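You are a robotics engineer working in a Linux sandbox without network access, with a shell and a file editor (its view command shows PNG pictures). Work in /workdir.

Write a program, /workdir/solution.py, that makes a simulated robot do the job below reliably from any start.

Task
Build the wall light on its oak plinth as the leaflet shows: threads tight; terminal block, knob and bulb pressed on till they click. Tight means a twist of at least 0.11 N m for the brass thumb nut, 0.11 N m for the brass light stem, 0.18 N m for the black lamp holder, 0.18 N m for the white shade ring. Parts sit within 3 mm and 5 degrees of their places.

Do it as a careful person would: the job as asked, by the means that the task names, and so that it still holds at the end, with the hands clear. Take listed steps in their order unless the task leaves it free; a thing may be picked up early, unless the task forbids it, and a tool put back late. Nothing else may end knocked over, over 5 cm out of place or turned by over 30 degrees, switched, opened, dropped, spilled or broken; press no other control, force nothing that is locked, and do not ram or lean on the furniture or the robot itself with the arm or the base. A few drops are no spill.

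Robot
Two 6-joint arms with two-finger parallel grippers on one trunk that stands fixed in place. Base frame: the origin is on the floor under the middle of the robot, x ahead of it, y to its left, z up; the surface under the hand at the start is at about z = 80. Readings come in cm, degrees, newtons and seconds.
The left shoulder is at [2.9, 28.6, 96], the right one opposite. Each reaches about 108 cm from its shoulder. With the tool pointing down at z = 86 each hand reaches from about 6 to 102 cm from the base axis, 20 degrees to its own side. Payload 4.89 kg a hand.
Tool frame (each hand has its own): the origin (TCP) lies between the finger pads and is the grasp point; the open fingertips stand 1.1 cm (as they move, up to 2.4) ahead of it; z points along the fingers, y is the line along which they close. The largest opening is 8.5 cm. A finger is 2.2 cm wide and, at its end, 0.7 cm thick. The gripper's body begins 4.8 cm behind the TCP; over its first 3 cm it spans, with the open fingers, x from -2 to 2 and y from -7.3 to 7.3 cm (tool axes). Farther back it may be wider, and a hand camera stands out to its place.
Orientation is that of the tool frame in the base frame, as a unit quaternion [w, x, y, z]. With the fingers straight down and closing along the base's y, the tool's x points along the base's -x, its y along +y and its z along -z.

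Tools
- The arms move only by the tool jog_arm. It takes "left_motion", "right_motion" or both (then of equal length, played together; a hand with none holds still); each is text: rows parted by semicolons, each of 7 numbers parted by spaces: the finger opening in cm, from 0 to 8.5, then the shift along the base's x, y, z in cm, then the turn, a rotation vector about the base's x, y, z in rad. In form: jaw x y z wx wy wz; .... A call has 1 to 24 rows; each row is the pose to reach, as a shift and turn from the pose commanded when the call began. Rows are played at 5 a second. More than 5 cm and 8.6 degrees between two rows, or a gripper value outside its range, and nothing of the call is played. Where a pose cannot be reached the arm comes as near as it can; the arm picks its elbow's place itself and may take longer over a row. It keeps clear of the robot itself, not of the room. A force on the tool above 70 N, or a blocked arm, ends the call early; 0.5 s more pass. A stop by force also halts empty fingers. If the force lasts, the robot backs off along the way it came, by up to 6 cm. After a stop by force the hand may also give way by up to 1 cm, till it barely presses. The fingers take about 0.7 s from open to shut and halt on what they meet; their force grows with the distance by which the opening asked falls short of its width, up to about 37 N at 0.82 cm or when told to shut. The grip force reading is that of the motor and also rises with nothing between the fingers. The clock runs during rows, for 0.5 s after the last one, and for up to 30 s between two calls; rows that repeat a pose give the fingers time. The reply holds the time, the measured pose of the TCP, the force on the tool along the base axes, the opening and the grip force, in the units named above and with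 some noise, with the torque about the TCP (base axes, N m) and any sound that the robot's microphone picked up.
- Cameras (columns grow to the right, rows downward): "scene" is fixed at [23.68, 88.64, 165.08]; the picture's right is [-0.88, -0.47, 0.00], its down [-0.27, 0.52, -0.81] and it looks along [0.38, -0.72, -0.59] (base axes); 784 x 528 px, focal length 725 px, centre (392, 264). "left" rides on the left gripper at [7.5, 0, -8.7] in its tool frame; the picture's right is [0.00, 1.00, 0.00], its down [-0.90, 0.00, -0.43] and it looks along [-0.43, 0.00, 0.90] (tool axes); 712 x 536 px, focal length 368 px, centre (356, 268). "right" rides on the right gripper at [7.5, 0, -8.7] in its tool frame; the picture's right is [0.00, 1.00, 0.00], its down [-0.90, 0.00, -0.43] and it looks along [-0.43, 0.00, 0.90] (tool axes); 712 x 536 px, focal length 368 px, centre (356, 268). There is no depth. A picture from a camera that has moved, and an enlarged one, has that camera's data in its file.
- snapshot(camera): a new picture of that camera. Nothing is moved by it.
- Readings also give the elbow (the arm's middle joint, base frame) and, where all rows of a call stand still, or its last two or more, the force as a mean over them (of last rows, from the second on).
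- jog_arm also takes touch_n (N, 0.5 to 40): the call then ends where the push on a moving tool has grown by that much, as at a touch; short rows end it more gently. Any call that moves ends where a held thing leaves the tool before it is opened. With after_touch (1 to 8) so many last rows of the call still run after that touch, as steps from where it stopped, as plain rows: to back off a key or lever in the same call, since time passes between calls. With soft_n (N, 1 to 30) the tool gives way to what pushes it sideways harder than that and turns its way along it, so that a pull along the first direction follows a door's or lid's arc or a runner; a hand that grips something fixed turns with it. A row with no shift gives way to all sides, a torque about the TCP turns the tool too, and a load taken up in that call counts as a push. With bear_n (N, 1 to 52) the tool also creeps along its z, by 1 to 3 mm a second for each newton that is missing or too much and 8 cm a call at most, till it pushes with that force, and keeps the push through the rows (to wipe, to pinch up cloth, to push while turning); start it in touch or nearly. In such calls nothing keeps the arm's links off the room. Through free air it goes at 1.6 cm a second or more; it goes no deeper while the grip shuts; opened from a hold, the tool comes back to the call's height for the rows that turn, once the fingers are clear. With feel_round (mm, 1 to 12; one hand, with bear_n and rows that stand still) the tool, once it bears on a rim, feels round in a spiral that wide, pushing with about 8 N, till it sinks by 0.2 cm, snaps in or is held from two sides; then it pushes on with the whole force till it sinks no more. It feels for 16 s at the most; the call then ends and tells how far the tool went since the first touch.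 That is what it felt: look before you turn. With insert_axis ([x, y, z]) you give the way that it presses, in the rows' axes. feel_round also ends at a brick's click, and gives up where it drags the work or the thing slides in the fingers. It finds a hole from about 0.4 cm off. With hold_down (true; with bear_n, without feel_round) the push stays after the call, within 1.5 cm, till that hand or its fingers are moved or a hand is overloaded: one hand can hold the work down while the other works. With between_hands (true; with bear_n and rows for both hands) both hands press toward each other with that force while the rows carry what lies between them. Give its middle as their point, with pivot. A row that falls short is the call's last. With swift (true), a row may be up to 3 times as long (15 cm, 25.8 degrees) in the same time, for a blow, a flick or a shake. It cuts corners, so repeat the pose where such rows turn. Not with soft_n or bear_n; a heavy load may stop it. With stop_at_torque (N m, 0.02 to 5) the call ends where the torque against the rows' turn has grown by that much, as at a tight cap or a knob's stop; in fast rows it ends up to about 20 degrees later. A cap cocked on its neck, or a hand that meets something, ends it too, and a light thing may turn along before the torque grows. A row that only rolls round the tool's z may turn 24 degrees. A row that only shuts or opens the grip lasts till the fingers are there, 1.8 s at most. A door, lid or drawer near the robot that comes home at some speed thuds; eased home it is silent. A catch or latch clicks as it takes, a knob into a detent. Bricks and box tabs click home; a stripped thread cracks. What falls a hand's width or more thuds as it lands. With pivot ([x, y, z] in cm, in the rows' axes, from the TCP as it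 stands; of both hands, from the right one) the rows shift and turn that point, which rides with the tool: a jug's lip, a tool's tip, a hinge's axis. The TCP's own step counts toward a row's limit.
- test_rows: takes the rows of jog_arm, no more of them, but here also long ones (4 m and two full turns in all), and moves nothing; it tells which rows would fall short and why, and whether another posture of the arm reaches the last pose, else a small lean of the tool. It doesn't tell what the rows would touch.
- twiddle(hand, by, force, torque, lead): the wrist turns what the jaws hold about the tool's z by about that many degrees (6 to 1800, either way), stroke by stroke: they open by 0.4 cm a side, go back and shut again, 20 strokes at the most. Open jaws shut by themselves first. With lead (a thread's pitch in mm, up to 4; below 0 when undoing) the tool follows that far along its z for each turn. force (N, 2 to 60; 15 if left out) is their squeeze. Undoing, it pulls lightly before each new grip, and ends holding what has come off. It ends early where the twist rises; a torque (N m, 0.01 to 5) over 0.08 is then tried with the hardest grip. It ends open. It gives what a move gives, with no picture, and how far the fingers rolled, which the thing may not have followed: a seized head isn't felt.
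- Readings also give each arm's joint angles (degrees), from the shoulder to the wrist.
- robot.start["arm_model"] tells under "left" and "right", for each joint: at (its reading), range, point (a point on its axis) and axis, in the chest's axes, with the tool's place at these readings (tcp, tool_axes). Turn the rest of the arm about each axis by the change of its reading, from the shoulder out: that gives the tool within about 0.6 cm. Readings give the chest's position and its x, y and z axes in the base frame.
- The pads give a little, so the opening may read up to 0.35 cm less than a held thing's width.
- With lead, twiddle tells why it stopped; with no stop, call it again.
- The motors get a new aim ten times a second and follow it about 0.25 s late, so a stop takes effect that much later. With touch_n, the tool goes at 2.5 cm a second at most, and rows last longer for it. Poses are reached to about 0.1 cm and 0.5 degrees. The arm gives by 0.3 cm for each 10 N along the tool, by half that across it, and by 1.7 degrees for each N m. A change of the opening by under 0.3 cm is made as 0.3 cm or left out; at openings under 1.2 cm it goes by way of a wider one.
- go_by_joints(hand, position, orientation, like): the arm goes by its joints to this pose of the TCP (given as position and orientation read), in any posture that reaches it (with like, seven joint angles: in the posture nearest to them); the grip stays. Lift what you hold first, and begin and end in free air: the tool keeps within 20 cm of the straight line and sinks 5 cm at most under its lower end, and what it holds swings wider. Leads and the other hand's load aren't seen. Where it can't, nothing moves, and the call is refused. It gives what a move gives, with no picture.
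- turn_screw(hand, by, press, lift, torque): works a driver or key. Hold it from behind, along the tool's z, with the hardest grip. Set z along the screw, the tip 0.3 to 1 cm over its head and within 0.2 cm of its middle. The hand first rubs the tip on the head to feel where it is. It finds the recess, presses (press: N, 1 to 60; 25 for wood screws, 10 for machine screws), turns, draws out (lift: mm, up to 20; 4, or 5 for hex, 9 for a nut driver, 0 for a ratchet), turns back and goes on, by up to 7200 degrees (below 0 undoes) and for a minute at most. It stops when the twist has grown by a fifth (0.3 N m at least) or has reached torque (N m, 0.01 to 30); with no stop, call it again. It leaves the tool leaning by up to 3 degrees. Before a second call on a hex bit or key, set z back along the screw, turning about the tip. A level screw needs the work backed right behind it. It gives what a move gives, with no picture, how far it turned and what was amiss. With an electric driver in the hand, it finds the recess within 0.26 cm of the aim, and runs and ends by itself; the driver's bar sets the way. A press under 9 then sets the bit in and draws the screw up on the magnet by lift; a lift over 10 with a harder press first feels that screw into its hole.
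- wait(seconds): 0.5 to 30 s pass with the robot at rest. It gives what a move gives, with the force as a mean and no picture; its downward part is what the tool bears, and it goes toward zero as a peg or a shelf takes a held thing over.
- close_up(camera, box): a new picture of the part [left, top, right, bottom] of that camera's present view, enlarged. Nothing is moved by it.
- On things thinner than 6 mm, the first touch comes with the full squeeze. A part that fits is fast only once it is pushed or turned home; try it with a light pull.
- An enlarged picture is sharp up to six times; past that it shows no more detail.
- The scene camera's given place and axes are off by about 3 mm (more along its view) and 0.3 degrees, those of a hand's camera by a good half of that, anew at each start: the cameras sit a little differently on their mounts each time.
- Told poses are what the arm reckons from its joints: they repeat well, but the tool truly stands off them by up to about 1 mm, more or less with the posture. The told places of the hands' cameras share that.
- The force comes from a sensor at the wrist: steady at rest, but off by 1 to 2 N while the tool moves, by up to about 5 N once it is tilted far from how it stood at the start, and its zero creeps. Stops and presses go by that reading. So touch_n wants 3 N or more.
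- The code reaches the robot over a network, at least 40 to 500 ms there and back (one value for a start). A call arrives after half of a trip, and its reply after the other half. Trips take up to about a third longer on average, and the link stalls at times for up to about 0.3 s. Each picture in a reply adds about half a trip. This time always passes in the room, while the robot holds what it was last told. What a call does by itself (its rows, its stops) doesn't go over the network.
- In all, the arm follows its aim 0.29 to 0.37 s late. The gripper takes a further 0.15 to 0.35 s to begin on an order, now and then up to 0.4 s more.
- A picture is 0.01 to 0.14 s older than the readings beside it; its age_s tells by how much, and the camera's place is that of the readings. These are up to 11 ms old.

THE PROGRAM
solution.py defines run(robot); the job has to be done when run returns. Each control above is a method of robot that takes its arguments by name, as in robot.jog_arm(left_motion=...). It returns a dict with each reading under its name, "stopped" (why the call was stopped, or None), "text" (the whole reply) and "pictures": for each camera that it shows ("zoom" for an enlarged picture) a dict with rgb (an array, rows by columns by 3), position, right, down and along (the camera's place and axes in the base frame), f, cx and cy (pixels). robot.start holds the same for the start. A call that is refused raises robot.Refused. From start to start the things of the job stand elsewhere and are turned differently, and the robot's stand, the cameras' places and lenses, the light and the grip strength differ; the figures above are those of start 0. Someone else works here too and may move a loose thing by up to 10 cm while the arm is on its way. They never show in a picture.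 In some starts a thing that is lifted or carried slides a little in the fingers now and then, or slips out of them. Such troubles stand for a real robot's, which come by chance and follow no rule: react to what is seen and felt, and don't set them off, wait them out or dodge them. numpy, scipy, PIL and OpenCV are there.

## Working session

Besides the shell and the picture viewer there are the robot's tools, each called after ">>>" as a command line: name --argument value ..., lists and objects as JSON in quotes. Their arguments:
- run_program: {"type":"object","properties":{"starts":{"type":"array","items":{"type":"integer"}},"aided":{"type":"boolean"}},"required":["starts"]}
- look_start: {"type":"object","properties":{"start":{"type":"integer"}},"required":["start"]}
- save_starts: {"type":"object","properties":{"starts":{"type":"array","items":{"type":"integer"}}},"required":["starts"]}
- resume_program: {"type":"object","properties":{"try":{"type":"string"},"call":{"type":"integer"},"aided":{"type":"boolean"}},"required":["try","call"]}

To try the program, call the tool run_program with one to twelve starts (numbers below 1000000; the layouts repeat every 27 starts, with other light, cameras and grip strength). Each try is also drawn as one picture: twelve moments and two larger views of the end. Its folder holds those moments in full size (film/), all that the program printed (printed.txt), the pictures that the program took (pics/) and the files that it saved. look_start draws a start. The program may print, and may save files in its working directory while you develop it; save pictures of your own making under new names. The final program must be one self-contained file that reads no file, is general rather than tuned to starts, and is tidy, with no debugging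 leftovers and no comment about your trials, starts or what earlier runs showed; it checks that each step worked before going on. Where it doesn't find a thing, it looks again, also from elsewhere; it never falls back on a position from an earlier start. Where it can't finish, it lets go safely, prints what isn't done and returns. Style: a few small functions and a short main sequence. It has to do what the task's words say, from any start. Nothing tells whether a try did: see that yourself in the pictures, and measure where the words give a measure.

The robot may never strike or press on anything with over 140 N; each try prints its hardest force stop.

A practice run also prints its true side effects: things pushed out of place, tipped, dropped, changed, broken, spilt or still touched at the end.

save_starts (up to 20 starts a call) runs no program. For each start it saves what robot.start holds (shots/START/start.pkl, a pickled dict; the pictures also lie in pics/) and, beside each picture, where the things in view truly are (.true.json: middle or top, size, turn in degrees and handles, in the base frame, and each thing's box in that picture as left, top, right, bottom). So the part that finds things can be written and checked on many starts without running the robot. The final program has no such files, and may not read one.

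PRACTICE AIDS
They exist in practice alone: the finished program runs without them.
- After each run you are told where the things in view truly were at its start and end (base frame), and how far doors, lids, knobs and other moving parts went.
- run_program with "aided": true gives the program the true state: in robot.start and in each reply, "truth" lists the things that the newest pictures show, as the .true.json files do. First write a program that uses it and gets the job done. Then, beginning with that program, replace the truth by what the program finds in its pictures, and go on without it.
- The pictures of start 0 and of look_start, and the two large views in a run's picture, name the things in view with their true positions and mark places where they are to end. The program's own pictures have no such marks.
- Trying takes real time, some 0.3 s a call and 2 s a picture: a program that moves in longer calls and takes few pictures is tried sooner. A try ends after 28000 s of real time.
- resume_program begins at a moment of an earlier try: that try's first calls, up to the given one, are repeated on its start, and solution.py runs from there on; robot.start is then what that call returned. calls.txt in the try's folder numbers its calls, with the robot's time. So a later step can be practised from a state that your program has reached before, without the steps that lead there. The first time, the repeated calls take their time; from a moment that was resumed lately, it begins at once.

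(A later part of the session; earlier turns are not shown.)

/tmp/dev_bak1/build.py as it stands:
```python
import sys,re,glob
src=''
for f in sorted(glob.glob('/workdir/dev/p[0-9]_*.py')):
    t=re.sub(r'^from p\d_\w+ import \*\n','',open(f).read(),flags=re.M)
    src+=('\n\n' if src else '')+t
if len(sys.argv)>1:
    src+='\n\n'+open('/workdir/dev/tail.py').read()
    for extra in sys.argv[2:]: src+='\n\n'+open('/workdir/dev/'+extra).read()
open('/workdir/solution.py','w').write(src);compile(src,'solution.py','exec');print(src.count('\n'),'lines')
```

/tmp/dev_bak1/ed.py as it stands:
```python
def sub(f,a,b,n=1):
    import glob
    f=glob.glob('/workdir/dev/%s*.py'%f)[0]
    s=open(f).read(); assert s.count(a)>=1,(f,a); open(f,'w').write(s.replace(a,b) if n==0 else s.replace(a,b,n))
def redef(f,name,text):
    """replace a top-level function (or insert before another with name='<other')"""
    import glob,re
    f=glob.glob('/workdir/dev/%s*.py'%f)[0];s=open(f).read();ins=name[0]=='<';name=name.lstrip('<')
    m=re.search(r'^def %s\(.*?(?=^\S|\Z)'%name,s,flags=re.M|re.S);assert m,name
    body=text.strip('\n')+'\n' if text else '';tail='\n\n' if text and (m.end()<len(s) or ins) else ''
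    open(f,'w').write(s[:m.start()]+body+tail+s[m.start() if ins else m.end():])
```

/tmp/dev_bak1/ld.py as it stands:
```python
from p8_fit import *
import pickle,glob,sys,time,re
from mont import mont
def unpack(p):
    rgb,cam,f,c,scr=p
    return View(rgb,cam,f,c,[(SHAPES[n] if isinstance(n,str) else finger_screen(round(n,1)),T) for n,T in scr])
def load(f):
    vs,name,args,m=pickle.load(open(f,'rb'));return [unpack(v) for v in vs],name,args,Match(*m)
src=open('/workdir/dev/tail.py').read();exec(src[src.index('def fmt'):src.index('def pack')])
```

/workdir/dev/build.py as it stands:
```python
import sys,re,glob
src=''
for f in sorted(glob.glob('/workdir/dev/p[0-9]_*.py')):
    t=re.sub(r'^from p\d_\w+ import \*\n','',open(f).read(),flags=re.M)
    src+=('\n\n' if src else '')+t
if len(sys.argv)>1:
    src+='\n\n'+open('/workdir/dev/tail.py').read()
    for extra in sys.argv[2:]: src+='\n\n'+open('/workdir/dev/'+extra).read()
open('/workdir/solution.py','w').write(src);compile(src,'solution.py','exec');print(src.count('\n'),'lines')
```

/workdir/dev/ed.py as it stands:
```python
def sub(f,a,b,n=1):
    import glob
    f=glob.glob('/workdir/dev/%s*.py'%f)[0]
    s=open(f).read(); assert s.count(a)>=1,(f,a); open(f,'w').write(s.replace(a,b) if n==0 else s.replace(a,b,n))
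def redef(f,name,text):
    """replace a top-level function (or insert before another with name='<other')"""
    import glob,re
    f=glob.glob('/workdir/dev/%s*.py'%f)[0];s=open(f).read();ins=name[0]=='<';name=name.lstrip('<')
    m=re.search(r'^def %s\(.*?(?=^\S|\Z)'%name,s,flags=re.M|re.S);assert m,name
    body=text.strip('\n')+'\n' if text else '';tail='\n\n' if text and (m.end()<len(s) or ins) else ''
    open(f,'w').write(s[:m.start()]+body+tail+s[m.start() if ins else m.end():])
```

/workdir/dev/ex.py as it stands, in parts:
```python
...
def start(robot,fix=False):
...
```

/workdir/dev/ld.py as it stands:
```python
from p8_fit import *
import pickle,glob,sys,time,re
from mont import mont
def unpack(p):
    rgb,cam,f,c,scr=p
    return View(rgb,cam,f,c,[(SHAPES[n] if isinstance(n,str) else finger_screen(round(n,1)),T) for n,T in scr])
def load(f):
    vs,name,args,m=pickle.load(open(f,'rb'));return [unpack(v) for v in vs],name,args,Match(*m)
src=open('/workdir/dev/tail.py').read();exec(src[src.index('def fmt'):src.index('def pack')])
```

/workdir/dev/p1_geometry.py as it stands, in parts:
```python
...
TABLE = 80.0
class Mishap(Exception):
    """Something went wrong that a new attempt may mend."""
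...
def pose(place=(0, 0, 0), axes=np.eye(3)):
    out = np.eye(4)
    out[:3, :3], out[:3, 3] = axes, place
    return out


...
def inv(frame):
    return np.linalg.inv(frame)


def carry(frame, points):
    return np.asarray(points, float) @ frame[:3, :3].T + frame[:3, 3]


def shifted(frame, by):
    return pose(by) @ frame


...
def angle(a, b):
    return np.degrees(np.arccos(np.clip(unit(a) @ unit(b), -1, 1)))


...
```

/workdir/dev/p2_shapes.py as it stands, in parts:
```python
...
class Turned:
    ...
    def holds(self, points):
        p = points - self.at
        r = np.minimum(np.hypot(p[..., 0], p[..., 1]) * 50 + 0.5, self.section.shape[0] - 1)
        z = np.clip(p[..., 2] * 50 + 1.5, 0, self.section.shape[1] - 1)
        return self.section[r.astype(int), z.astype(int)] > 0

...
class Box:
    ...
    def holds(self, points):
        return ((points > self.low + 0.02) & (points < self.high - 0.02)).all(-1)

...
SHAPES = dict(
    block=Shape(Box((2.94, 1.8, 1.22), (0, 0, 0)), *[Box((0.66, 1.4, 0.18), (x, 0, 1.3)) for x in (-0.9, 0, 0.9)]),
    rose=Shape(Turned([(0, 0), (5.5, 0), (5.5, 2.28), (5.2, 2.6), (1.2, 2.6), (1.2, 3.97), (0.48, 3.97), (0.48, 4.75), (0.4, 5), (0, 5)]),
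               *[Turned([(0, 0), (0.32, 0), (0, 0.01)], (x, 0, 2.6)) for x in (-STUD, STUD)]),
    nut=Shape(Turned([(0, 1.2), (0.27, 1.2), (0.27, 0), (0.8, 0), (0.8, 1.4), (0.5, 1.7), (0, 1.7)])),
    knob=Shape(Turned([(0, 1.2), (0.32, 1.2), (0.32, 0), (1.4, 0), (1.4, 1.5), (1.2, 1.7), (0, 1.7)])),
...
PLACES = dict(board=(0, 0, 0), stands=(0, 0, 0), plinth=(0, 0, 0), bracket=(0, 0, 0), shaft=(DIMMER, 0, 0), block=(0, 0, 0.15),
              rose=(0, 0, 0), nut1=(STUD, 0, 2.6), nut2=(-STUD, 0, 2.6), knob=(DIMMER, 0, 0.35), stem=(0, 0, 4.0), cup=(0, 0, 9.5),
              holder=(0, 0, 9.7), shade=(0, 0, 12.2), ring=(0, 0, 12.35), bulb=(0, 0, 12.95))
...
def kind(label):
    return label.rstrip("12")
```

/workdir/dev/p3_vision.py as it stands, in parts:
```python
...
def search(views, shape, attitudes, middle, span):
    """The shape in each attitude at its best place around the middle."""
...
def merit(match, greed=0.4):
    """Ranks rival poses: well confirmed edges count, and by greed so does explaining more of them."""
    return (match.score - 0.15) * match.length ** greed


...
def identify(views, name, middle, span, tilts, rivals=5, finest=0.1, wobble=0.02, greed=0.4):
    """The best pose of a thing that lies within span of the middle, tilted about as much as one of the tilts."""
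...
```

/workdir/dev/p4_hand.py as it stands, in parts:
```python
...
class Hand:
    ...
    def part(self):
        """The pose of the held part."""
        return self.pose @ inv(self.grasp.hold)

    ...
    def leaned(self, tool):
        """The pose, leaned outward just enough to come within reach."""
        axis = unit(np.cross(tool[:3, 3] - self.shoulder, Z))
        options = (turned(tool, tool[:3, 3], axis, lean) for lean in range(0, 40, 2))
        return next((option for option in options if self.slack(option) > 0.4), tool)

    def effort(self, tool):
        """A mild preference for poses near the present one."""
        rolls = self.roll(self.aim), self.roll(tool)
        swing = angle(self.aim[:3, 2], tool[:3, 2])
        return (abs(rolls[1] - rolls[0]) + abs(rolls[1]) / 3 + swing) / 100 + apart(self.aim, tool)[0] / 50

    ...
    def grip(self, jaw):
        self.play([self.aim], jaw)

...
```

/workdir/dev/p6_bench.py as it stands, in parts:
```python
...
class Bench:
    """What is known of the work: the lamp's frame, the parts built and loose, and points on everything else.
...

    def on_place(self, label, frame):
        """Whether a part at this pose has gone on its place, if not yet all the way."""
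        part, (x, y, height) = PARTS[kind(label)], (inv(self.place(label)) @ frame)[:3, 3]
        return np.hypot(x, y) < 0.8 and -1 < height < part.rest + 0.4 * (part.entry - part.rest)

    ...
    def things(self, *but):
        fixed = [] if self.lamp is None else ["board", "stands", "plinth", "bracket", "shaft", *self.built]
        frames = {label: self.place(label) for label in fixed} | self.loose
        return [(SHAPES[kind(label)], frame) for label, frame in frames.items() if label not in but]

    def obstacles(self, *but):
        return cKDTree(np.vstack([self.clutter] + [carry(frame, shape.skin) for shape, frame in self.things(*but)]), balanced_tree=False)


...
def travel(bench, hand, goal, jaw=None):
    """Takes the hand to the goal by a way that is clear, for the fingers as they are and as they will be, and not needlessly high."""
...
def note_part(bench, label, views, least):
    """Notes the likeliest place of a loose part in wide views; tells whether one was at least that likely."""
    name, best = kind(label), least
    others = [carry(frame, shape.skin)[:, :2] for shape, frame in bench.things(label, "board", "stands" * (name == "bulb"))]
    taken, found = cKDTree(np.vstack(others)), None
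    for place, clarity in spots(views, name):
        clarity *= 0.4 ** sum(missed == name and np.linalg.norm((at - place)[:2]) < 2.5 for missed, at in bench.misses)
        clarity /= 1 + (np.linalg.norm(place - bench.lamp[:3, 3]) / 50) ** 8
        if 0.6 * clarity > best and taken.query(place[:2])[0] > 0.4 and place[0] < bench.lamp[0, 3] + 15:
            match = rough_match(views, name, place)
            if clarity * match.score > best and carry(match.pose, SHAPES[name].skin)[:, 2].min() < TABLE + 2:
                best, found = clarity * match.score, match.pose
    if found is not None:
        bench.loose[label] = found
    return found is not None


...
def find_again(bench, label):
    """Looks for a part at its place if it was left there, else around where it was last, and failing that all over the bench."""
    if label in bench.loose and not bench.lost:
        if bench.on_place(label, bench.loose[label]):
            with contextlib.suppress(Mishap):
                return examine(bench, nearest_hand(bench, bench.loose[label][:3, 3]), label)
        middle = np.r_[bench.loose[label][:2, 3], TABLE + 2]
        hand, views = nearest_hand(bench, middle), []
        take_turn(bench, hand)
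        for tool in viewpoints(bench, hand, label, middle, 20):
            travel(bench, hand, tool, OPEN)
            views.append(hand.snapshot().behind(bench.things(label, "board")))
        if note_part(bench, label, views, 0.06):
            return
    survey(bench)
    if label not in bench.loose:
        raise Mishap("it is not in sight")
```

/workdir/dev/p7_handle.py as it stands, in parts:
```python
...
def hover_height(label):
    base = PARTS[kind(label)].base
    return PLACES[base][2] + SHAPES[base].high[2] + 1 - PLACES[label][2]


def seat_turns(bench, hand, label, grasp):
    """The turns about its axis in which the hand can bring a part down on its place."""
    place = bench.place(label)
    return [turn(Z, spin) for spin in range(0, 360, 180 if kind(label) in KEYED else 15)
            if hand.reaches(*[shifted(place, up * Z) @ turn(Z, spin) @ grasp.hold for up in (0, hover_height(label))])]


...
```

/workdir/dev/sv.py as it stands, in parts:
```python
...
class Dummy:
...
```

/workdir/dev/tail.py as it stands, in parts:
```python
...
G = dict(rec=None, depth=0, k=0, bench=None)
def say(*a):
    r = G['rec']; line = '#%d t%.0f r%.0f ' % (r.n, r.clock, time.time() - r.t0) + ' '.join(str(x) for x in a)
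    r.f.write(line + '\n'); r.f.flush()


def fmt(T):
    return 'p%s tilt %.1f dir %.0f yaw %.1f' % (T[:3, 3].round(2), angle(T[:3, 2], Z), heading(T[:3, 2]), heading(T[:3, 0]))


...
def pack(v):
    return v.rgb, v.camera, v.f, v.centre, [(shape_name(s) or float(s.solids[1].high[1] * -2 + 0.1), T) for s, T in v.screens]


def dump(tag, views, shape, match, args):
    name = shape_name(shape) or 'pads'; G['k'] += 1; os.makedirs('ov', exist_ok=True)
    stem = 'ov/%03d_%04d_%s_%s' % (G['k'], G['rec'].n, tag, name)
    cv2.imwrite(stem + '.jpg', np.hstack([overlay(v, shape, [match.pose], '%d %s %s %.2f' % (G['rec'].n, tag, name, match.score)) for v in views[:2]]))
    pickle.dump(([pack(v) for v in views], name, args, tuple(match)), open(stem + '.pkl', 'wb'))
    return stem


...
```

View /tmp/a.png

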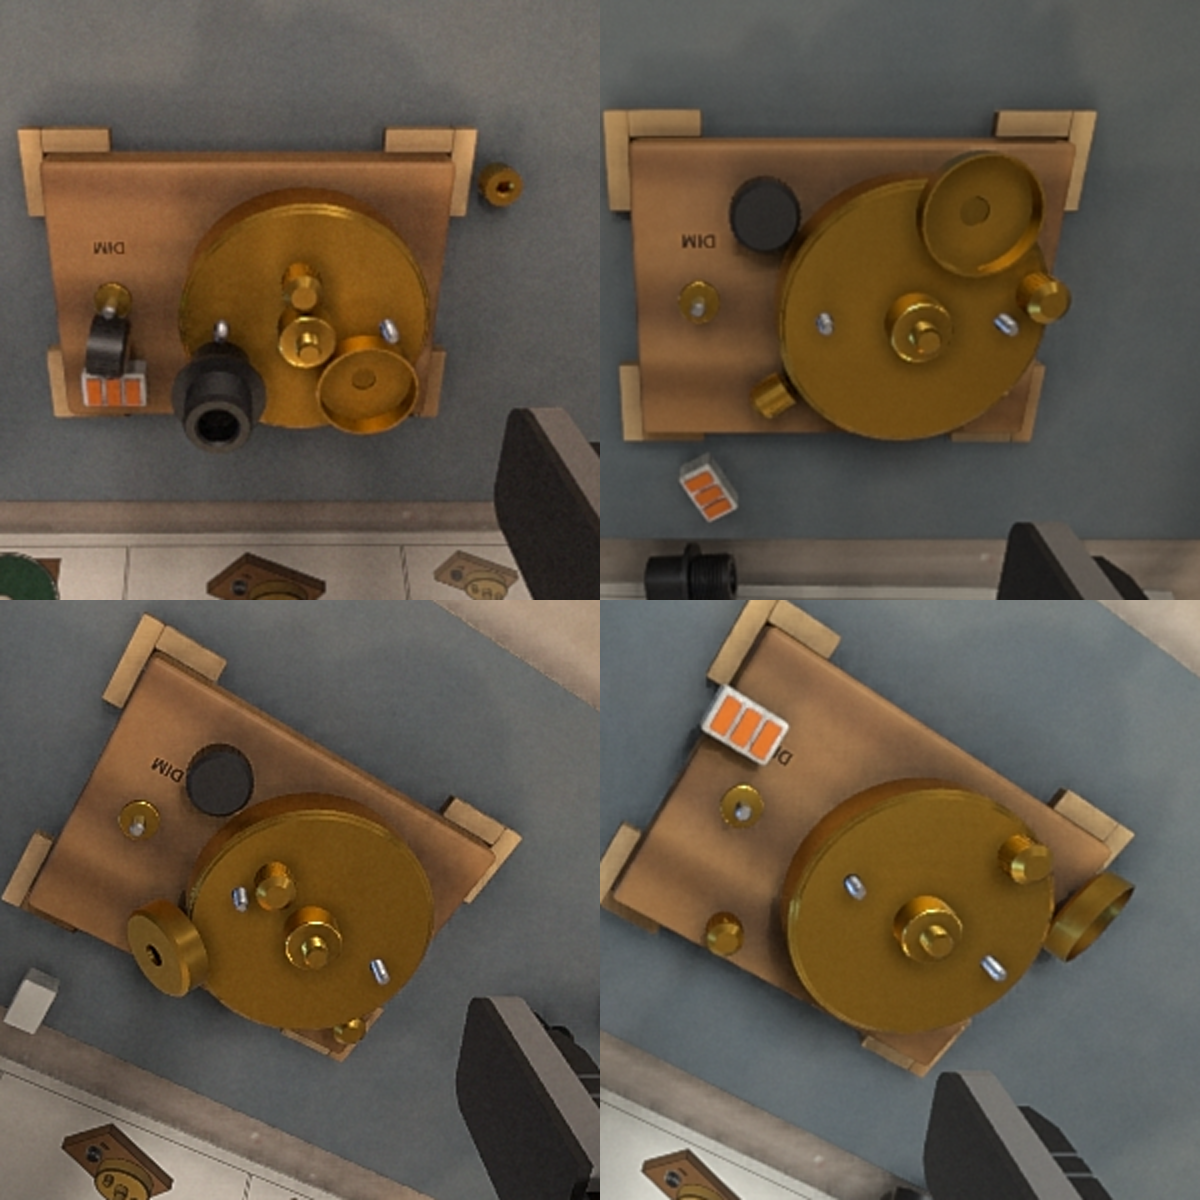

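```bash
cd /workdir/dev; cat sv.py | head -30; cat > t_drop1.py <<'EOF'
from ld import *
from sv import Dummy
TR={256:dict(cup=[(83.6,10.2,86.3)],block=[(85.1,-1.3,83.8)],nut=[(75.8,16.3,81.7),(78.8,7.2,86.5)],knob=[(82.7,-1.3,84.5)],stem=[(29,2.4,.9)],holder=[(83.1,3.8,87.9)]),
258:dict(cup=[(76.7,14.3,86.3)],block=[(91.3,4.1,81.6)],nut=[(79.9,17.2,86.5),(85.2,7,83.9)],knob=[(77.2,6.5,83.9)],stem=[(69,-6.6,81.8)],holder=[(96.9,3.2,82)]),
259:dict(cup=[(80.2,-2.5,85.2)],block=[(88.3,-6.3,81.6)],nut=[(80.2,7.6,83.9),(74.7,-.3,86.5)],knob=[(72.5,-4.2,83.9)],holder=[(77.4,18.2,82.8)]),
267:dict(cup=[(77.4,10.1,82.9)],block=[(78.1,-8,83.8)],nut=[(76.7,3.8,86.5),(86.1,-3.9,83.9)],knob=[(91.8,-10.9,82.3)],stem=[(43.6,.9,80.9)],holder=[(97.2,15.5,82.4)])}
def cases():
    for f in sorted(glob.glob('../runs/023_*/drop_*.pkl')):
        st=int(re.search(r'start(\d+)',f)[1])
        vs,label,lamp,built,loose=pickle.load(open(f,'rb'))
        if len(sys.argv)>1 and kind(label) not in sys.argv[1:]: continue
        b=Bench(Dummy()); b.lamp,b.built,b.loose=lamp,built,loose
        yield st,label,b,[unpack(v) for v in vs],np.array(TR[st][kind(label)])
if __name__=='__main__':
  for st,label,b,views,tr in cases():
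    name=kind(label); shape=SHAPES[name]; t=time.time()
    col=note_part(b,label,views,0.06); cerr=np.linalg.norm(tr-carry(b.loose[label],shape.middle),axis=1).min() if col else None
    skin=np.vstack([carry(fr,s.skin) for s,fr in b.things(label,'bracket','shaft')]); ob=b.obstacles(label)
    res=[]
    for x,y in itertools.product(np.arange(-13,9,3.),np.arange(-7.5,8,3.)):
        p=carry(b.lamp,(x,y,0)); p[2]=np.percentile(skin[np.linalg.norm((skin-p)[:,:2],axis=1)<1.5,2],90)+shape.middle[2]
        m=identify(views,name,p,1.8,[0,45,90,180],rivals=1,finest=0.2,wobble=0.05)
        mid=carry(m.pose,shape.middle)
        res.append((merit(m),m.score,m.length,np.linalg.norm(tr-mid,axis=1).min(),ob.query(mid)[0],angle(m.pose[:3,2],Z)))
    res.sort(reverse=True)
    print(st,label,'colour',col,cerr and round(cerr,1),'%.0fs'%(time.time()-t),' | '.join('m%.2f s%.2f l%.0f E%.1f c%.1f t%.0f'%r for r in res[:5]),flush=True)
EOF
export OMP_NUM_THREADS=1; (PYTHONPATH=.:$PYTHONPATH timeout 560 python3 t_drop1.py nut knob > /tmp/o1 2>&1 &  PYTHONPATH=.:$PYTHONPATH timeout 560 python3 t_drop1.py cup block holder > /tmp/o2 2>&1; wait); cat /tmp/o1 /tmp/o2
```

```text
from p8_fit import *
from dbg import draw,fmt
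import pickle,json,glob,time,sys
STARTS=[108,109,110,111,113,114,116,117,120,122,123,130]
PL=json.load(open('/workdir/dev/plinths.json'));PL['19']=[86,-5]
def old_survey(s):
    return [View(rgb,cam,f,c-.5,[(finger_screen(round(gap,1)),tool)]) for rgb,cam,f,c,tool,gap in pickle.load(open('/workdir/runs/013_start%d/survey.pkl'%s,'rb'))]
NAMES={'brass cover rose':'rose','brass gallery cup':'cup','green enamel shade':'shade','lever terminal block':'block','brass thumb nut':'nut','black dimmer knob':'knob','brass light stem':'stem','black lamp holder':'holder','white shade ring':'ring','opal globe bulb':'bulb'}
def parts(s):
    out=[]
    for f in sorted(glob.glob('/workdir/shots/%d/pics/*.true.json'%(s%27))):
        for t in json.load(open(f))['things']:
            if t['name'] in NAMES and not any(np.allclose(t['centre'],o[1],atol=.3) for o in out): out.append((NAMES[t['name']],np.array(t['centre']),t['yaw'],t['tilt']))
    return out
class Dummy:
    def __init__(s,n=0): s.start=pickle.load(open('/workdir/shots/%d/start.pkl'%n,'rb'))
def hmap(P,res=.2):
    H=np.full((int(80/res),int(150/res)),np.nan)
    i=((112-P[:,0])/res).astype(int);j=((75-P[:,1])/res).astype(int);k=(i>=0)&(i<H.shape[0])&(j>=0)&(j<H.shape[1])
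    o=np.argsort(P[k,2]);H[i[k][o],j[k][o]]=P[k,2][o]
    H=cv2.dilate(np.nan_to_num(H).astype(np.float32),np.ones((2,2)))
    im=cv2.applyColorMap(np.clip(np.sqrt(np.clip(H-79.7,0,30)/30)*255,0,255).astype(np.uint8),cv2.COLORMAP_TURBO);im[H==0]=0
    return im
256 knob colour True 29.8 5s m1.74 s0.86 l9 E9.3 c0.2 t83 | m1.43 s0.70 l11 E9.4 c0.2 t83 | m1.32 s0.58 l16 E12.3 c0.2 t86 | m1.13 s0.58 l11 E14.6 c0.3 t98 | m1.12 s0.48 l20 E13.2 c0.2 t86
256 nut1 colour True 1.2 6s m1.46 s0.81 l7 E12.9 c0.2 t83 | m1.37 s0.70 l10 E4.5 c0.3 t80 | m1.25 s0.82 l5 E6.0 c0.7 t79 | m1.24 s0.74 l6 E8.4 c0.8 t78 | m1.23 s0.75 l6 E11.1 c0.2 t74
256 nut2 colour True 0.3 5s m1.64 s0.81 l10 E6.1 c0.7 t76 | m1.35 s0.66 l12 E3.6 c0.4 t78 | m1.34 s0.54 l21 E10.5 c0.7 t77 | m1.31 s0.55 l19 E10.7 c0.7 t77 | m1.23 s0.71 l7 E2.6 c0.4 t102
258 knob colour False None 5s m1.75 s0.54 l42 E0.0 c0.8 t3 | m1.57 s0.72 l12 E12.3 c0.2 t53 | m1.46 s0.57 l22 E11.4 c0.3 t75 | m1.30 s0.73 l8 E13.8 c0.2 t52 | m1.28 s0.52 l22 E5.5 c0.8 t107
258 nut1 colour False None 6s m1.72 s0.70 l17 E7.2 c0.5 t80 | m1.69 s0.84 l10 E9.6 c0.7 t77 | m1.43 s0.77 l8 E13.0 c0.4 t80 | m1.38 s0.77 l7 E9.0 c0.1 t92 | m1.30 s0.87 l4 E5.9 c0.1 t56
258 nut2 colour True 7.7 6s m1.84 s0.88 l10 E7.8 c0.3 t87 | m1.76 s0.82 l11 E8.2 c0.2 t88 | m1.41 s0.55 l23 E0.1 c0.7 t1 | m1.34 s0.68 l10 E13.0 c0.3 t87 | m1.26 s0.83 l5 E5.8 c0.5 t63
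259 knob colour False None 6s m2.09 s0.62 l42 E0.2 c0.8 t2 | m2.06 s0.61 l42 E0.2 c0.9 t2 | m1.68 s0.78 l12 E11.8 c0.3 t54 | m1.61 s0.60 l24 E7.6 c0.4 t73 | m1.40 s0.88 l5 E12.7 c0.1 t75
259 nut1 colour True 31.1 6s m1.99 s0.94 l10 E10.2 c0.7 t86 | m1.40 s0.56 l22 E0.3 c1.1 t2 | m1.29 s0.53 l21 E10.1 c0.2 t86 | m1.25 s0.53 l20 E8.7 c0.4 t88 | m1.21 s0.55 l16 E5.2 c0.5 t86
259 nut2 colour False None 6s m1.54 s0.86 l7 E9.7 c0.2 t80 | m1.52 s0.85 l7 E9.7 c0.2 t80 | m1.41 s0.76 l8 E12.7 c0.2 t93 | m1.36 s0.89 l5 E7.6 c0.9 t78 | m1.32 s0.87 l5 E6.5 c0.9 t78
267 knob colour True 0.5 5s m1.82 s0.87 l10 E21.4 c0.7 t80 | m1.64 s0.63 l22 E18.0 c0.2 t82 | m1.61 s0.85 l8 E25.7 c0.2 t82 | m1.47 s0.70 l12 E17.7 c0.2 t82 | m1.38 s0.70 l10 E5.5 c0.2 t57
267 nut1 colour True 9.4 5s m1.51 s0.86 l7 E7.2 c0.2 t80 | m1.33 s0.71 l9 E13.2 c0.2 t81 | m1.32 s0.53 l23 E0.3 c1.1 t2 | m1.32 s0.70 l9 E12.8 c0.1 t82 | m1.30 s0.86 l4 E6.4 c0.7 t80
267 nut2 colour True 8.3 5s m1.59 s0.77 l10 E7.6 c0.2 t90 | m1.58 s0.77 l11 E7.6 c0.2 t90 | m1.49 s0.60 l20 E9.1 c0.9 t95 | m1.25 s0.67 l9 E5.8 c0.1 t86 | m1.23 s0.67 l9 E5.9 c0.2 t87
256 block colour True 15.4 33s m1.78 s0.79 l13 E18.7 c0.4 t92 | m1.51 s0.43 l67 E0.6 c1.2 t3 | m1.50 s0.43 l67 E0.6 c1.2 t3 | m1.44 s0.41 l70 E1.3 c1.8 t4 | m1.43 s0.41 l70 E1.3 c1.8 t4
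256 cup colour False None 6s m2.46 s0.72 l38 E10.9 c0.6 t97 | m2.39 s0.63 l55 E9.7 c1.2 t97 | m2.31 s0.61 l55 E9.3 c0.9 t97 | m2.28 s0.62 l51 E16.9 c0.5 t95 | m2.08 s0.57 l56 E10.4 c0.6 t97
256 holder colour True 25.9 11s m1.70 s0.43 l95 E0.3 c2.0 t1 | m1.66 s0.42 l95 E0.4 c1.8 t0 | m1.32 s0.42 l54 E12.2 c0.4 t95 | m1.10 s0.35 l67 E11.6 c1.8 t95 | m1.04 s0.36 l56 E10.8 c0.3 t83
258 block colour True 0.8 30s m1.96 s0.52 l63 E20.6 c1.5 t94 | m1.93 s0.63 l32 E22.6 c0.2 t92 | m1.73 s0.58 l33 E17.5 c0.2 t92 | m1.56 s0.58 l25 E21.1 c0.6 t94 | m1.53 s0.54 l31 E8.0 c0.4 t64
258 cup colour False None 6s m1.82 s0.80 l13 E14.7 c0.5 t48 | m1.72 s0.46 l74 E0.3 c0.4 t2 | m1.69 s0.77 l12 E14.6 c0.5 t48 | m1.56 s0.60 l23 E17.6 c0.4 t54 | m1.39 s0.44 l52 E5.1 c0.7 t98
258 holder colour False None 10s m1.03 s0.37 l46 E19.2 c0.4 t56 | m1.01 s0.36 l53 E21.5 c0.4 t101 | m0.94 s0.34 l54 E26.2 c0.5 t100 | m0.93 s0.33 l61 E25.8 c0.2 t101 | m0.89 s0.31 l70 E23.0 c1.0 t103
259 block colour True 0.5 31s m1.57 s0.78 l10 E24.4 c0.2 t91 | m1.47 s0.71 l11 E18.2 c0.2 t93 | m1.46 s0.81 l7 E7.6 c0.8 t99 | m1.45 s0.72 l10 E20.9 c0.5 t98 | m1.40 s0.52 l28 E24.2 c0.4 t58
259 cup colour False None 6s m2.50 s0.68 l48 E11.9 c1.0 t100 | m2.46 s0.68 l48 E11.2 c1.6 t100 | m2.38 s0.63 l55 E11.3 c1.3 t100 | m2.30 s0.61 l55 E11.7 c0.9 t100 | m2.14 s0.58 l56 E10.6 c0.7 t100
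259 holder colour True 0.3 10s m0.56 s0.26 l54 E22.5 c0.2 t100 | m0.56 s0.26 l55 E24.6 c0.5 t57 | m0.54 s0.25 l63 E11.3 c1.8 t101 | m0.54 s0.26 l55 E24.6 c0.5 t57 | m0.50 s0.25 l59 E11.3 c0.1 t100
267 block colour True 17.5 32s m2.17 s0.54 l71 E0.4 c1.1 t1 | m2.11 s0.53 l71 E0.3 c1.0 t1 | m1.75 s0.75 l15 E20.2 c0.1 t57 | m1.55 s0.82 l8 E17.5 c0.1 t58 | m1.53 s0.57 l25 E1.6 c0.5 t43
267 cup colour True 0.6 6s m2.31 s0.61 l56 E8.5 c1.2 t103 | m2.16 s0.58 l56 E7.4 c0.3 t103 | m1.90 s0.55 l49 E15.9 c1.8 t57 | m1.77 s0.53 l47 E16.8 c0.3 t57 | m1.71 s0.49 l55 E14.6 c2.0 t57
267 holder colour True 26.5 9s m0.73 s0.30 l55 E13.0 c0.8 t91 | m0.69 s0.27 l72 E20.8 c1.8 t175 | m0.59 s0.26 l66 E23.2 c2.7 t95 | m0.59 s0.26 l69 E15.2 c1.2 t91 | m0.59 s0.26 l66 E23.1 c2.6 t95
```

```bash
cd /workdir/dev; cat > t_drop2.py <<'EOF'
from t_drop1 import *
for st,label,b,views,tr in cases():
    name=kind(label); shape=SHAPES[name]; t=time.time()
    skin=np.vstack([carry(fr,s.skin) for s,fr in b.things(label,'bracket','shaft')]); ob=b.obstacles(label)
    res=[]
    for x,y in itertools.product(np.arange(-11,7,2.5),np.arange(-6.25,7,2.5)):
        p=carry(b.lamp,(x,y,0)); p[2]=np.percentile(skin[np.linalg.norm((skin-p)[:,:2],axis=1)<1.5,2],90)+shape.middle[2]
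        m=identify(views,name,p,1.5,[0],rivals=1,finest=0.15,wobble=0.05)
        mid=carry(m.pose,shape.middle)
        sk=carry(m.pose,shape.skin)
        inside=np.mean(np.any([so.holds(carry(inv(fr),sk)) for s,fr in b.things(label) for so in s.solids],0))
        res.append((merit(m,1),m.score,m.length,np.linalg.norm(tr-mid,axis=1).min(),ob.query(mid)[0],inside,ob.query(sk)[0].min()))
    res.sort(reverse=True); out=[]
    for r in res:
        if all(abs(r[3]-o[3])>.5 for o in out): out.append(r)
    print(st,label,'%.0fs'%(time.time()-t),' | '.join('m%.1f s%.2f l%.0f E%.1f c%.1f i%.2f g%.1f'%r for r in out[:4]),flush=True)
EOF
export OMP_NUM_THREADS=1; (PYTHONPATH=.:$PYTHONPATH timeout 560 python3 t_drop2.py nut knob > /tmp/o1 2>&1 &  PYTHONPATH=.:$PYTHONPATH timeout 560 python3 t_drop2.py cup block holder > /tmp/o2 2>&1; wait); cat /tmp/o1 /tmp/o2
```

```text
256 knob 2s m4.2 s0.27 l33 E9.1 c0.7 i0.41 g0.1 | m1.6 s0.48 l5 E9.9 c0.7 i0.81 g0.1 | m1.4 s0.18 l41 E0.4 c1.5 i0.00 g0.1 | m1.3 s0.19 l32 E3.3 c0.3 i0.39 g0.1
256 nut1 2s m2.2 s0.29 l16 E2.5 c0.3 i0.49 g0.1 | m2.0 s0.24 l23 E8.6 c2.4 i0.00 g1.5 | m1.9 s0.25 l19 E7.4 c1.2 i0.00 g0.0 | m1.9 s0.24 l21 E9.5 c1.0 i0.00 g0.1
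256 nut2 2s m6.3 s0.42 l23 E0.6 c1.2 i0.00 g0.5 | m3.3 s0.29 l23 E1.4 c1.7 i0.00 g0.8 | m2.8 s0.27 l23 E2.7 c0.8 i0.03 g0.1 | m1.8 s0.23 l23 E6.7 c2.4 i0.00 g1.5
258 knob 2s m10.4 s0.40 l42 E0.0 c0.8 i0.29 g0.1 | m2.4 s0.50 l7 E11.4 c0.2 i0.60 g0.1 | m2.2 s0.24 l25 E7.4 c0.9 i0.53 g0.0 | m1.4 s0.40 l6 E11.9 c0.2 i0.78 g0.0
258 nut1 2s m6.0 s0.41 l23 E0.7 c1.4 i0.00 g0.6 | m2.2 s0.28 l18 E4.7 c0.2 i0.36 g0.1 | m2.0 s0.38 l9 E5.6 c0.4 i0.76 g0.0 | m1.0 s0.69 l2 E7.9 c0.8 i0.90 g0.1
258 nut2 2s m6.2 s0.48 l19 E0.1 c0.8 i0.20 g0.1 | m2.6 s0.31 l17 E5.4 c0.1 i0.43 g0.1 | m2.0 s0.36 l10 E2.3 c0.4 i0.42 g0.1 | m1.7 s0.25 l16 E1.0 c0.2 i0.47 g0.1
259 knob 2s m14.2 s0.49 l42 E0.2 c0.8 i0.00 g0.0 | m3.8 s0.27 l33 E8.0 c0.9 i0.41 g0.1 | m2.1 s0.50 l6 E10.9 c0.4 i0.73 g0.1 | m2.0 s0.42 l7 E12.1 c0.4 i0.71 g0.1
259 nut1 2s m6.3 s0.44 l22 E0.1 c0.9 i0.00 g0.1 | m5.8 s0.42 l22 E0.6 c1.0 i0.00 g0.2 | m3.7 s0.40 l15 E6.8 c0.1 i0.54 g0.1 | m3.3 s0.29 l23 E3.6 c0.1 i0.08 g0.1
259 nut2 2s m7.0 s0.46 l23 E0.2 c0.8 i0.26 g0.1 | m2.9 s0.32 l16 E1.1 c0.2 i0.37 g0.1 | m1.7 s0.26 l16 E6.6 c0.1 i0.45 g0.1 | m1.1 s0.25 l11 E2.8 c0.6 i0.74 g0.1
267 knob 2s m3.5 s0.27 l30 E17.7 c0.6 i0.28 g0.0 | m1.7 s0.20 l34 E14.2 c0.4 i0.32 g0.1 | m1.6 s0.37 l7 E21.3 c0.9 i0.89 g0.1 | m1.5 s0.32 l9 E19.5 c0.6 i0.80 g0.0
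267 nut1 2s m6.2 s0.42 l23 E0.2 c1.0 i0.00 g0.1 | m3.7 s0.36 l18 E9.2 c0.7 i0.18 g0.2 | m1.9 s0.32 l11 E4.6 c0.3 i0.70 g0.0 | m1.9 s0.26 l17 E8.4 c0.4 i0.37 g0.1
267 nut2 2s m4.4 s0.34 l23 E0.2 c1.0 i0.00 g0.2 | m3.3 s0.29 l23 E0.9 c1.7 i0.00 g0.8 | m2.7 s0.27 l22 E8.5 c0.9 i0.00 g0.0 | m2.6 s0.31 l16 E5.7 c0.2 i0.57 g0.0
256 block 3s m13.1 s0.34 l69 E0.7 c1.3 i0.00 g0.5 | m11.7 s0.32 l69 E1.3 c1.8 i0.00 g1.1 | m9.2 s0.58 l22 E10.1 c0.7 i0.76 g0.0 | m5.5 s0.65 l11 E2.4 c1.0 i0.89 g0.1
256 cup 2s m17.9 s0.36 l84 E0.1 c0.6 i0.02 g0.0 | m2.0 s0.26 l19 E3.8 c0.2 i0.82 g0.1 | m1.9 s0.23 l23 E4.3 c0.6 i0.79 g0.1 | m1.6 s0.22 l23 E15.4 c1.0 i0.76 g0.0
256 holder 3s m20.7 s0.37 l95 E0.3 c2.0 i0.10 g0.1 | m2.3 s0.17 l94 E6.2 c1.8 i0.15 g0.1 | m0.7 s0.16 l101 E5.3 c2.9 i0.00 g0.5 | m0.7 s0.17 l39 E8.3 c0.4 i0.63 g0.0
258 block 4s m9.7 s0.39 l40 E16.6 c0.3 i0.56 g0.0 | m8.5 s0.58 l20 E15.8 c0.7 i0.80 g0.0 | m5.9 s0.27 l48 E22.1 c0.3 i0.41 g0.1 | m4.6 s0.23 l55 E15.1 c0.1 i0.40 g0.1
258 cup 2s m17.8 s0.35 l89 E0.1 c0.7 i0.02 g0.0 | m11.8 s0.34 l63 E0.9 c0.3 i0.47 g0.1 | m1.8 s0.28 l14 E15.4 c1.1 i0.76 g0.0 | m1.7 s0.24 l20 E10.5 c1.1 i0.77 g0.0
258 holder 3s m5.5 s0.20 l102 E23.7 c1.2 i0.14 g0.0 | m-0.2 s0.15 l65 E22.1 c0.6 i0.53 g0.0 | m-0.9 s0.13 l58 E21.4 c0.6 i0.67 g0.0 | m-2.5 s0.11 l57 E18.9 c0.5 i0.46 g0.0
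259 block 3s m8.1 s0.72 l14 E18.1 c0.8 i0.82 g0.0 | m5.5 s0.28 l44 E24.0 c0.1 i0.40 g0.1 | m5.5 s0.39 l23 E7.3 c0.8 i0.76 g0.1 | m4.0 s0.36 l19 E15.7 c0.4 i0.58 g0.0
259 cup 2s m2.3 s0.33 l13 E10.0 c1.0 i0.78 g0.0 | m2.3 s0.45 l8 E5.0 c0.3 i0.78 g0.0 | m1.2 s0.21 l19 E9.2 c0.8 i0.86 g0.1 | m1.0 s0.19 l25 E11.1 c0.6 i0.75 g0.0
259 holder 3s m0.1 s0.15 l85 E10.3 c0.9 i0.28 g0.0 | m-0.9 s0.13 l57 E20.5 c0.3 i0.42 g0.1 | m-2.0 s0.12 l77 E22.2 c0.7 i0.35 g0.1 | m-2.4 s0.12 l80 E11.5 c1.1 i0.32 g0.1
267 block 3s m21.8 s0.46 l71 E0.4 c1.1 i0.00 g0.4 | m4.7 s0.30 l32 E2.6 c0.9 i0.75 g0.0 | m4.6 s0.53 l12 E18.9 c0.3 i0.67 g0.1 | m2.9 s0.22 l38 E16.5 c0.7 i0.56 g0.1
267 cup 2s m2.1 s0.39 l9 E11.4 c0.8 i0.92 g0.1 | m1.6 s0.38 l7 E10.1 c1.1 i0.96 g0.0 | m1.6 s0.34 l9 E8.7 c0.8 i0.95 g0.1 | m1.2 s0.42 l4 E12.8 c0.6 i0.90 g0.1
267 holder 3s m-0.5 s0.15 l105 E20.5 c1.6 i0.03 g0.1 | m-0.7 s0.14 l105 E21.3 c3.0 i0.00 g0.4 | m-2.6 s0.12 l105 E19.8 c1.7 i0.01 g0.1 | m-3.1 s0.12 l91 E29.8 c0.5 i0.28 g0.1
```

```bash
cd /workdir/dev; cp -r /workdir/dev /tmp/dev_022_backup 2>/dev/null; mkdir -p old/v022 && cp p?_*.py old/v022/; cat > /tmp/e.py <<'EOF'
from ed import *
sub('p6_','''    def on_place(self, label, frame):''','''    def missed(self, label, place):
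        """How often the part was sought in vain at a place."""
        return sum(name == kind(label) and np.linalg.norm((at - place)[:2]) < 2.5 for name, at in self.misses)

    def on_place(self, label, frame):''')
sub('p6_','''        clarity *= 0.4 ** sum(missed == name and np.linalg.norm((at - place)[:2]) < 2.5 for missed, at in bench.misses)
        clarity /= 1 + (np.linalg.norm(place - bench.lamp[:3, 3]) / 50) ** 8
''','''        clarity *= 0.4 ** bench.missed(label, place) / (1 + (np.linalg.norm(place - bench.lamp[:3, 3]) / 50) ** 8)
''')
redef('p6_','<note_lamp','''
def note_fallen(bench, label, views):
    """Notes a part that has dropped on the lamp and stands there; tells whether it is seen."""
    name, skin, matches = kind(label), bench.obstacles(label).data, []
    for x, y in itertools.product(np.arange(-11, 7, 2.5), np.arange(-6.25, 7, 2.5)):
        place = carry(bench.lamp, (x, y, 0))
        place[2] = skin[np.linalg.norm((skin - place)[:, :2], axis=1) < 0.6, 2].max()
        match = identify(views, name, place + SHAPES[name].middle, 1.5, [0], rivals=1, finest=0.15, wobble=0.05)
        matches.append(match._replace(score=match.score * 0.85 ** bench.missed(label, place)))
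    best = max(matches, key=lambda match: merit(match, 1))
    seen = merit(best, 1) > 0.17 * max(match.length for match in matches)
    if seen:
        bench.loose[label] = best.pose
    return seen
''')
sub('p6_','''        if note_part(bench, label, views, 0.06):
            return''','''        aloft = bench.loose[label][2, 3] > TABLE + 2.5
        if aloft and note_fallen(bench, label, views) or note_part(bench, label, views, 0.06):
            return''')
EOF
PYTHONPATH=.:$PYTHONPATH python3 /tmp/e.py
cat > t_drop3.py <<'EOF'
from t_drop1 import *
for st,label,b,views,tr in cases():
    r=note_fallen(b,label,views)
    print(st,label,r,r and np.linalg.norm(tr-carry(b.loose[label],SHAPES[kind(label)].middle),axis=1).min().round(1),end=' | ',flush=True)
EOF
OMP_NUM_THREADS=1 PYTHONPATH=.:$PYTHONPATH python3 t_drop3.py
cat > x_drop2.py <<'EOF'
DROPS = dict(block=1, rose=2, nut1=1, nut2=1, knob=1, cup=1, holder=1, ring=1, bulb=1)
_aim = aim_at_place


def aim_at_place(bench, hand):
    label = hand.held
    if DROPS.get(label, 0) == 0: return _aim(bench, hand)
    DROPS[label] -= 1
    rng = np.random.default_rng(int(hand.whole['rgb'].sum()) + G['rec'].n)
    spin = min(seat_turns(bench, hand, label, hand.grasp), key=lambda s: hand.effort(bench.place(label) @ s @ hand.grasp.hold))
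    t, r = rng.uniform(np.pi / 2, 1.5 * np.pi), rng.uniform(2, 9 if label == 'rose' else 6)
    up = max(hover_height(label) + 1.5, 6 - PLACES[label][2])
    travel(bench, hand, hand.leaned(shifted(bench.place(label) @ spin @ hand.grasp.hold, [r * np.cos(t), r * np.sin(t), up])))
    say('! DROP', label, fmt(hand.part()))
    hand.held = None
    hand.grip(hand.grasp.width + 1.5); hand.grip(hand.grasp.width + 1.5); hand.grip(0)
    hand.held = label
    raise Mishap('dropped on purpose')


def wrap_fallen(f):
    def g(b, label, views):
        pickle.dump(([pack(v) for v in views], label, b.lamp, b.built, dict(b.loose)), open('fallen%d.pkl' % G['rec'].n, 'wb'))
        r = f(b, label, views); say('! note_fallen', r, fmt(b.loose[label])); return r
    return g


note_fallen = wrap_fallen(note_fallen)
EOF
cd ..; python3 dev/build.py dev x_drop2.py
```

```text
256 block True 0.7 | 256 cup True 0.1 | 256 holder True 0.3 | 256 knob False False | 256 nut1 False False | 256 nut2 True 0.6 | 256 stem False False | 258 block False False | 258 cup True 0.1 | 258 holder False False | 258 knob True 0.0 | 258 nut1 True 0.3 | 258 nut2 True 0.1 | 258 stem True 19.0 | 259 block False False | 259 cup False False | 259 holder False False | 259 knob True 0.2 | 259 nut1 True 0.1 | 259 nut2 True 0.2 | 267 block True 0.4 | 267 cup False False | 267 holder False False | 267 knob False False | 267 nut1 True 0.2 | 267 nut2 True 0.2 | 267 stem False False | 1501 lines
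```

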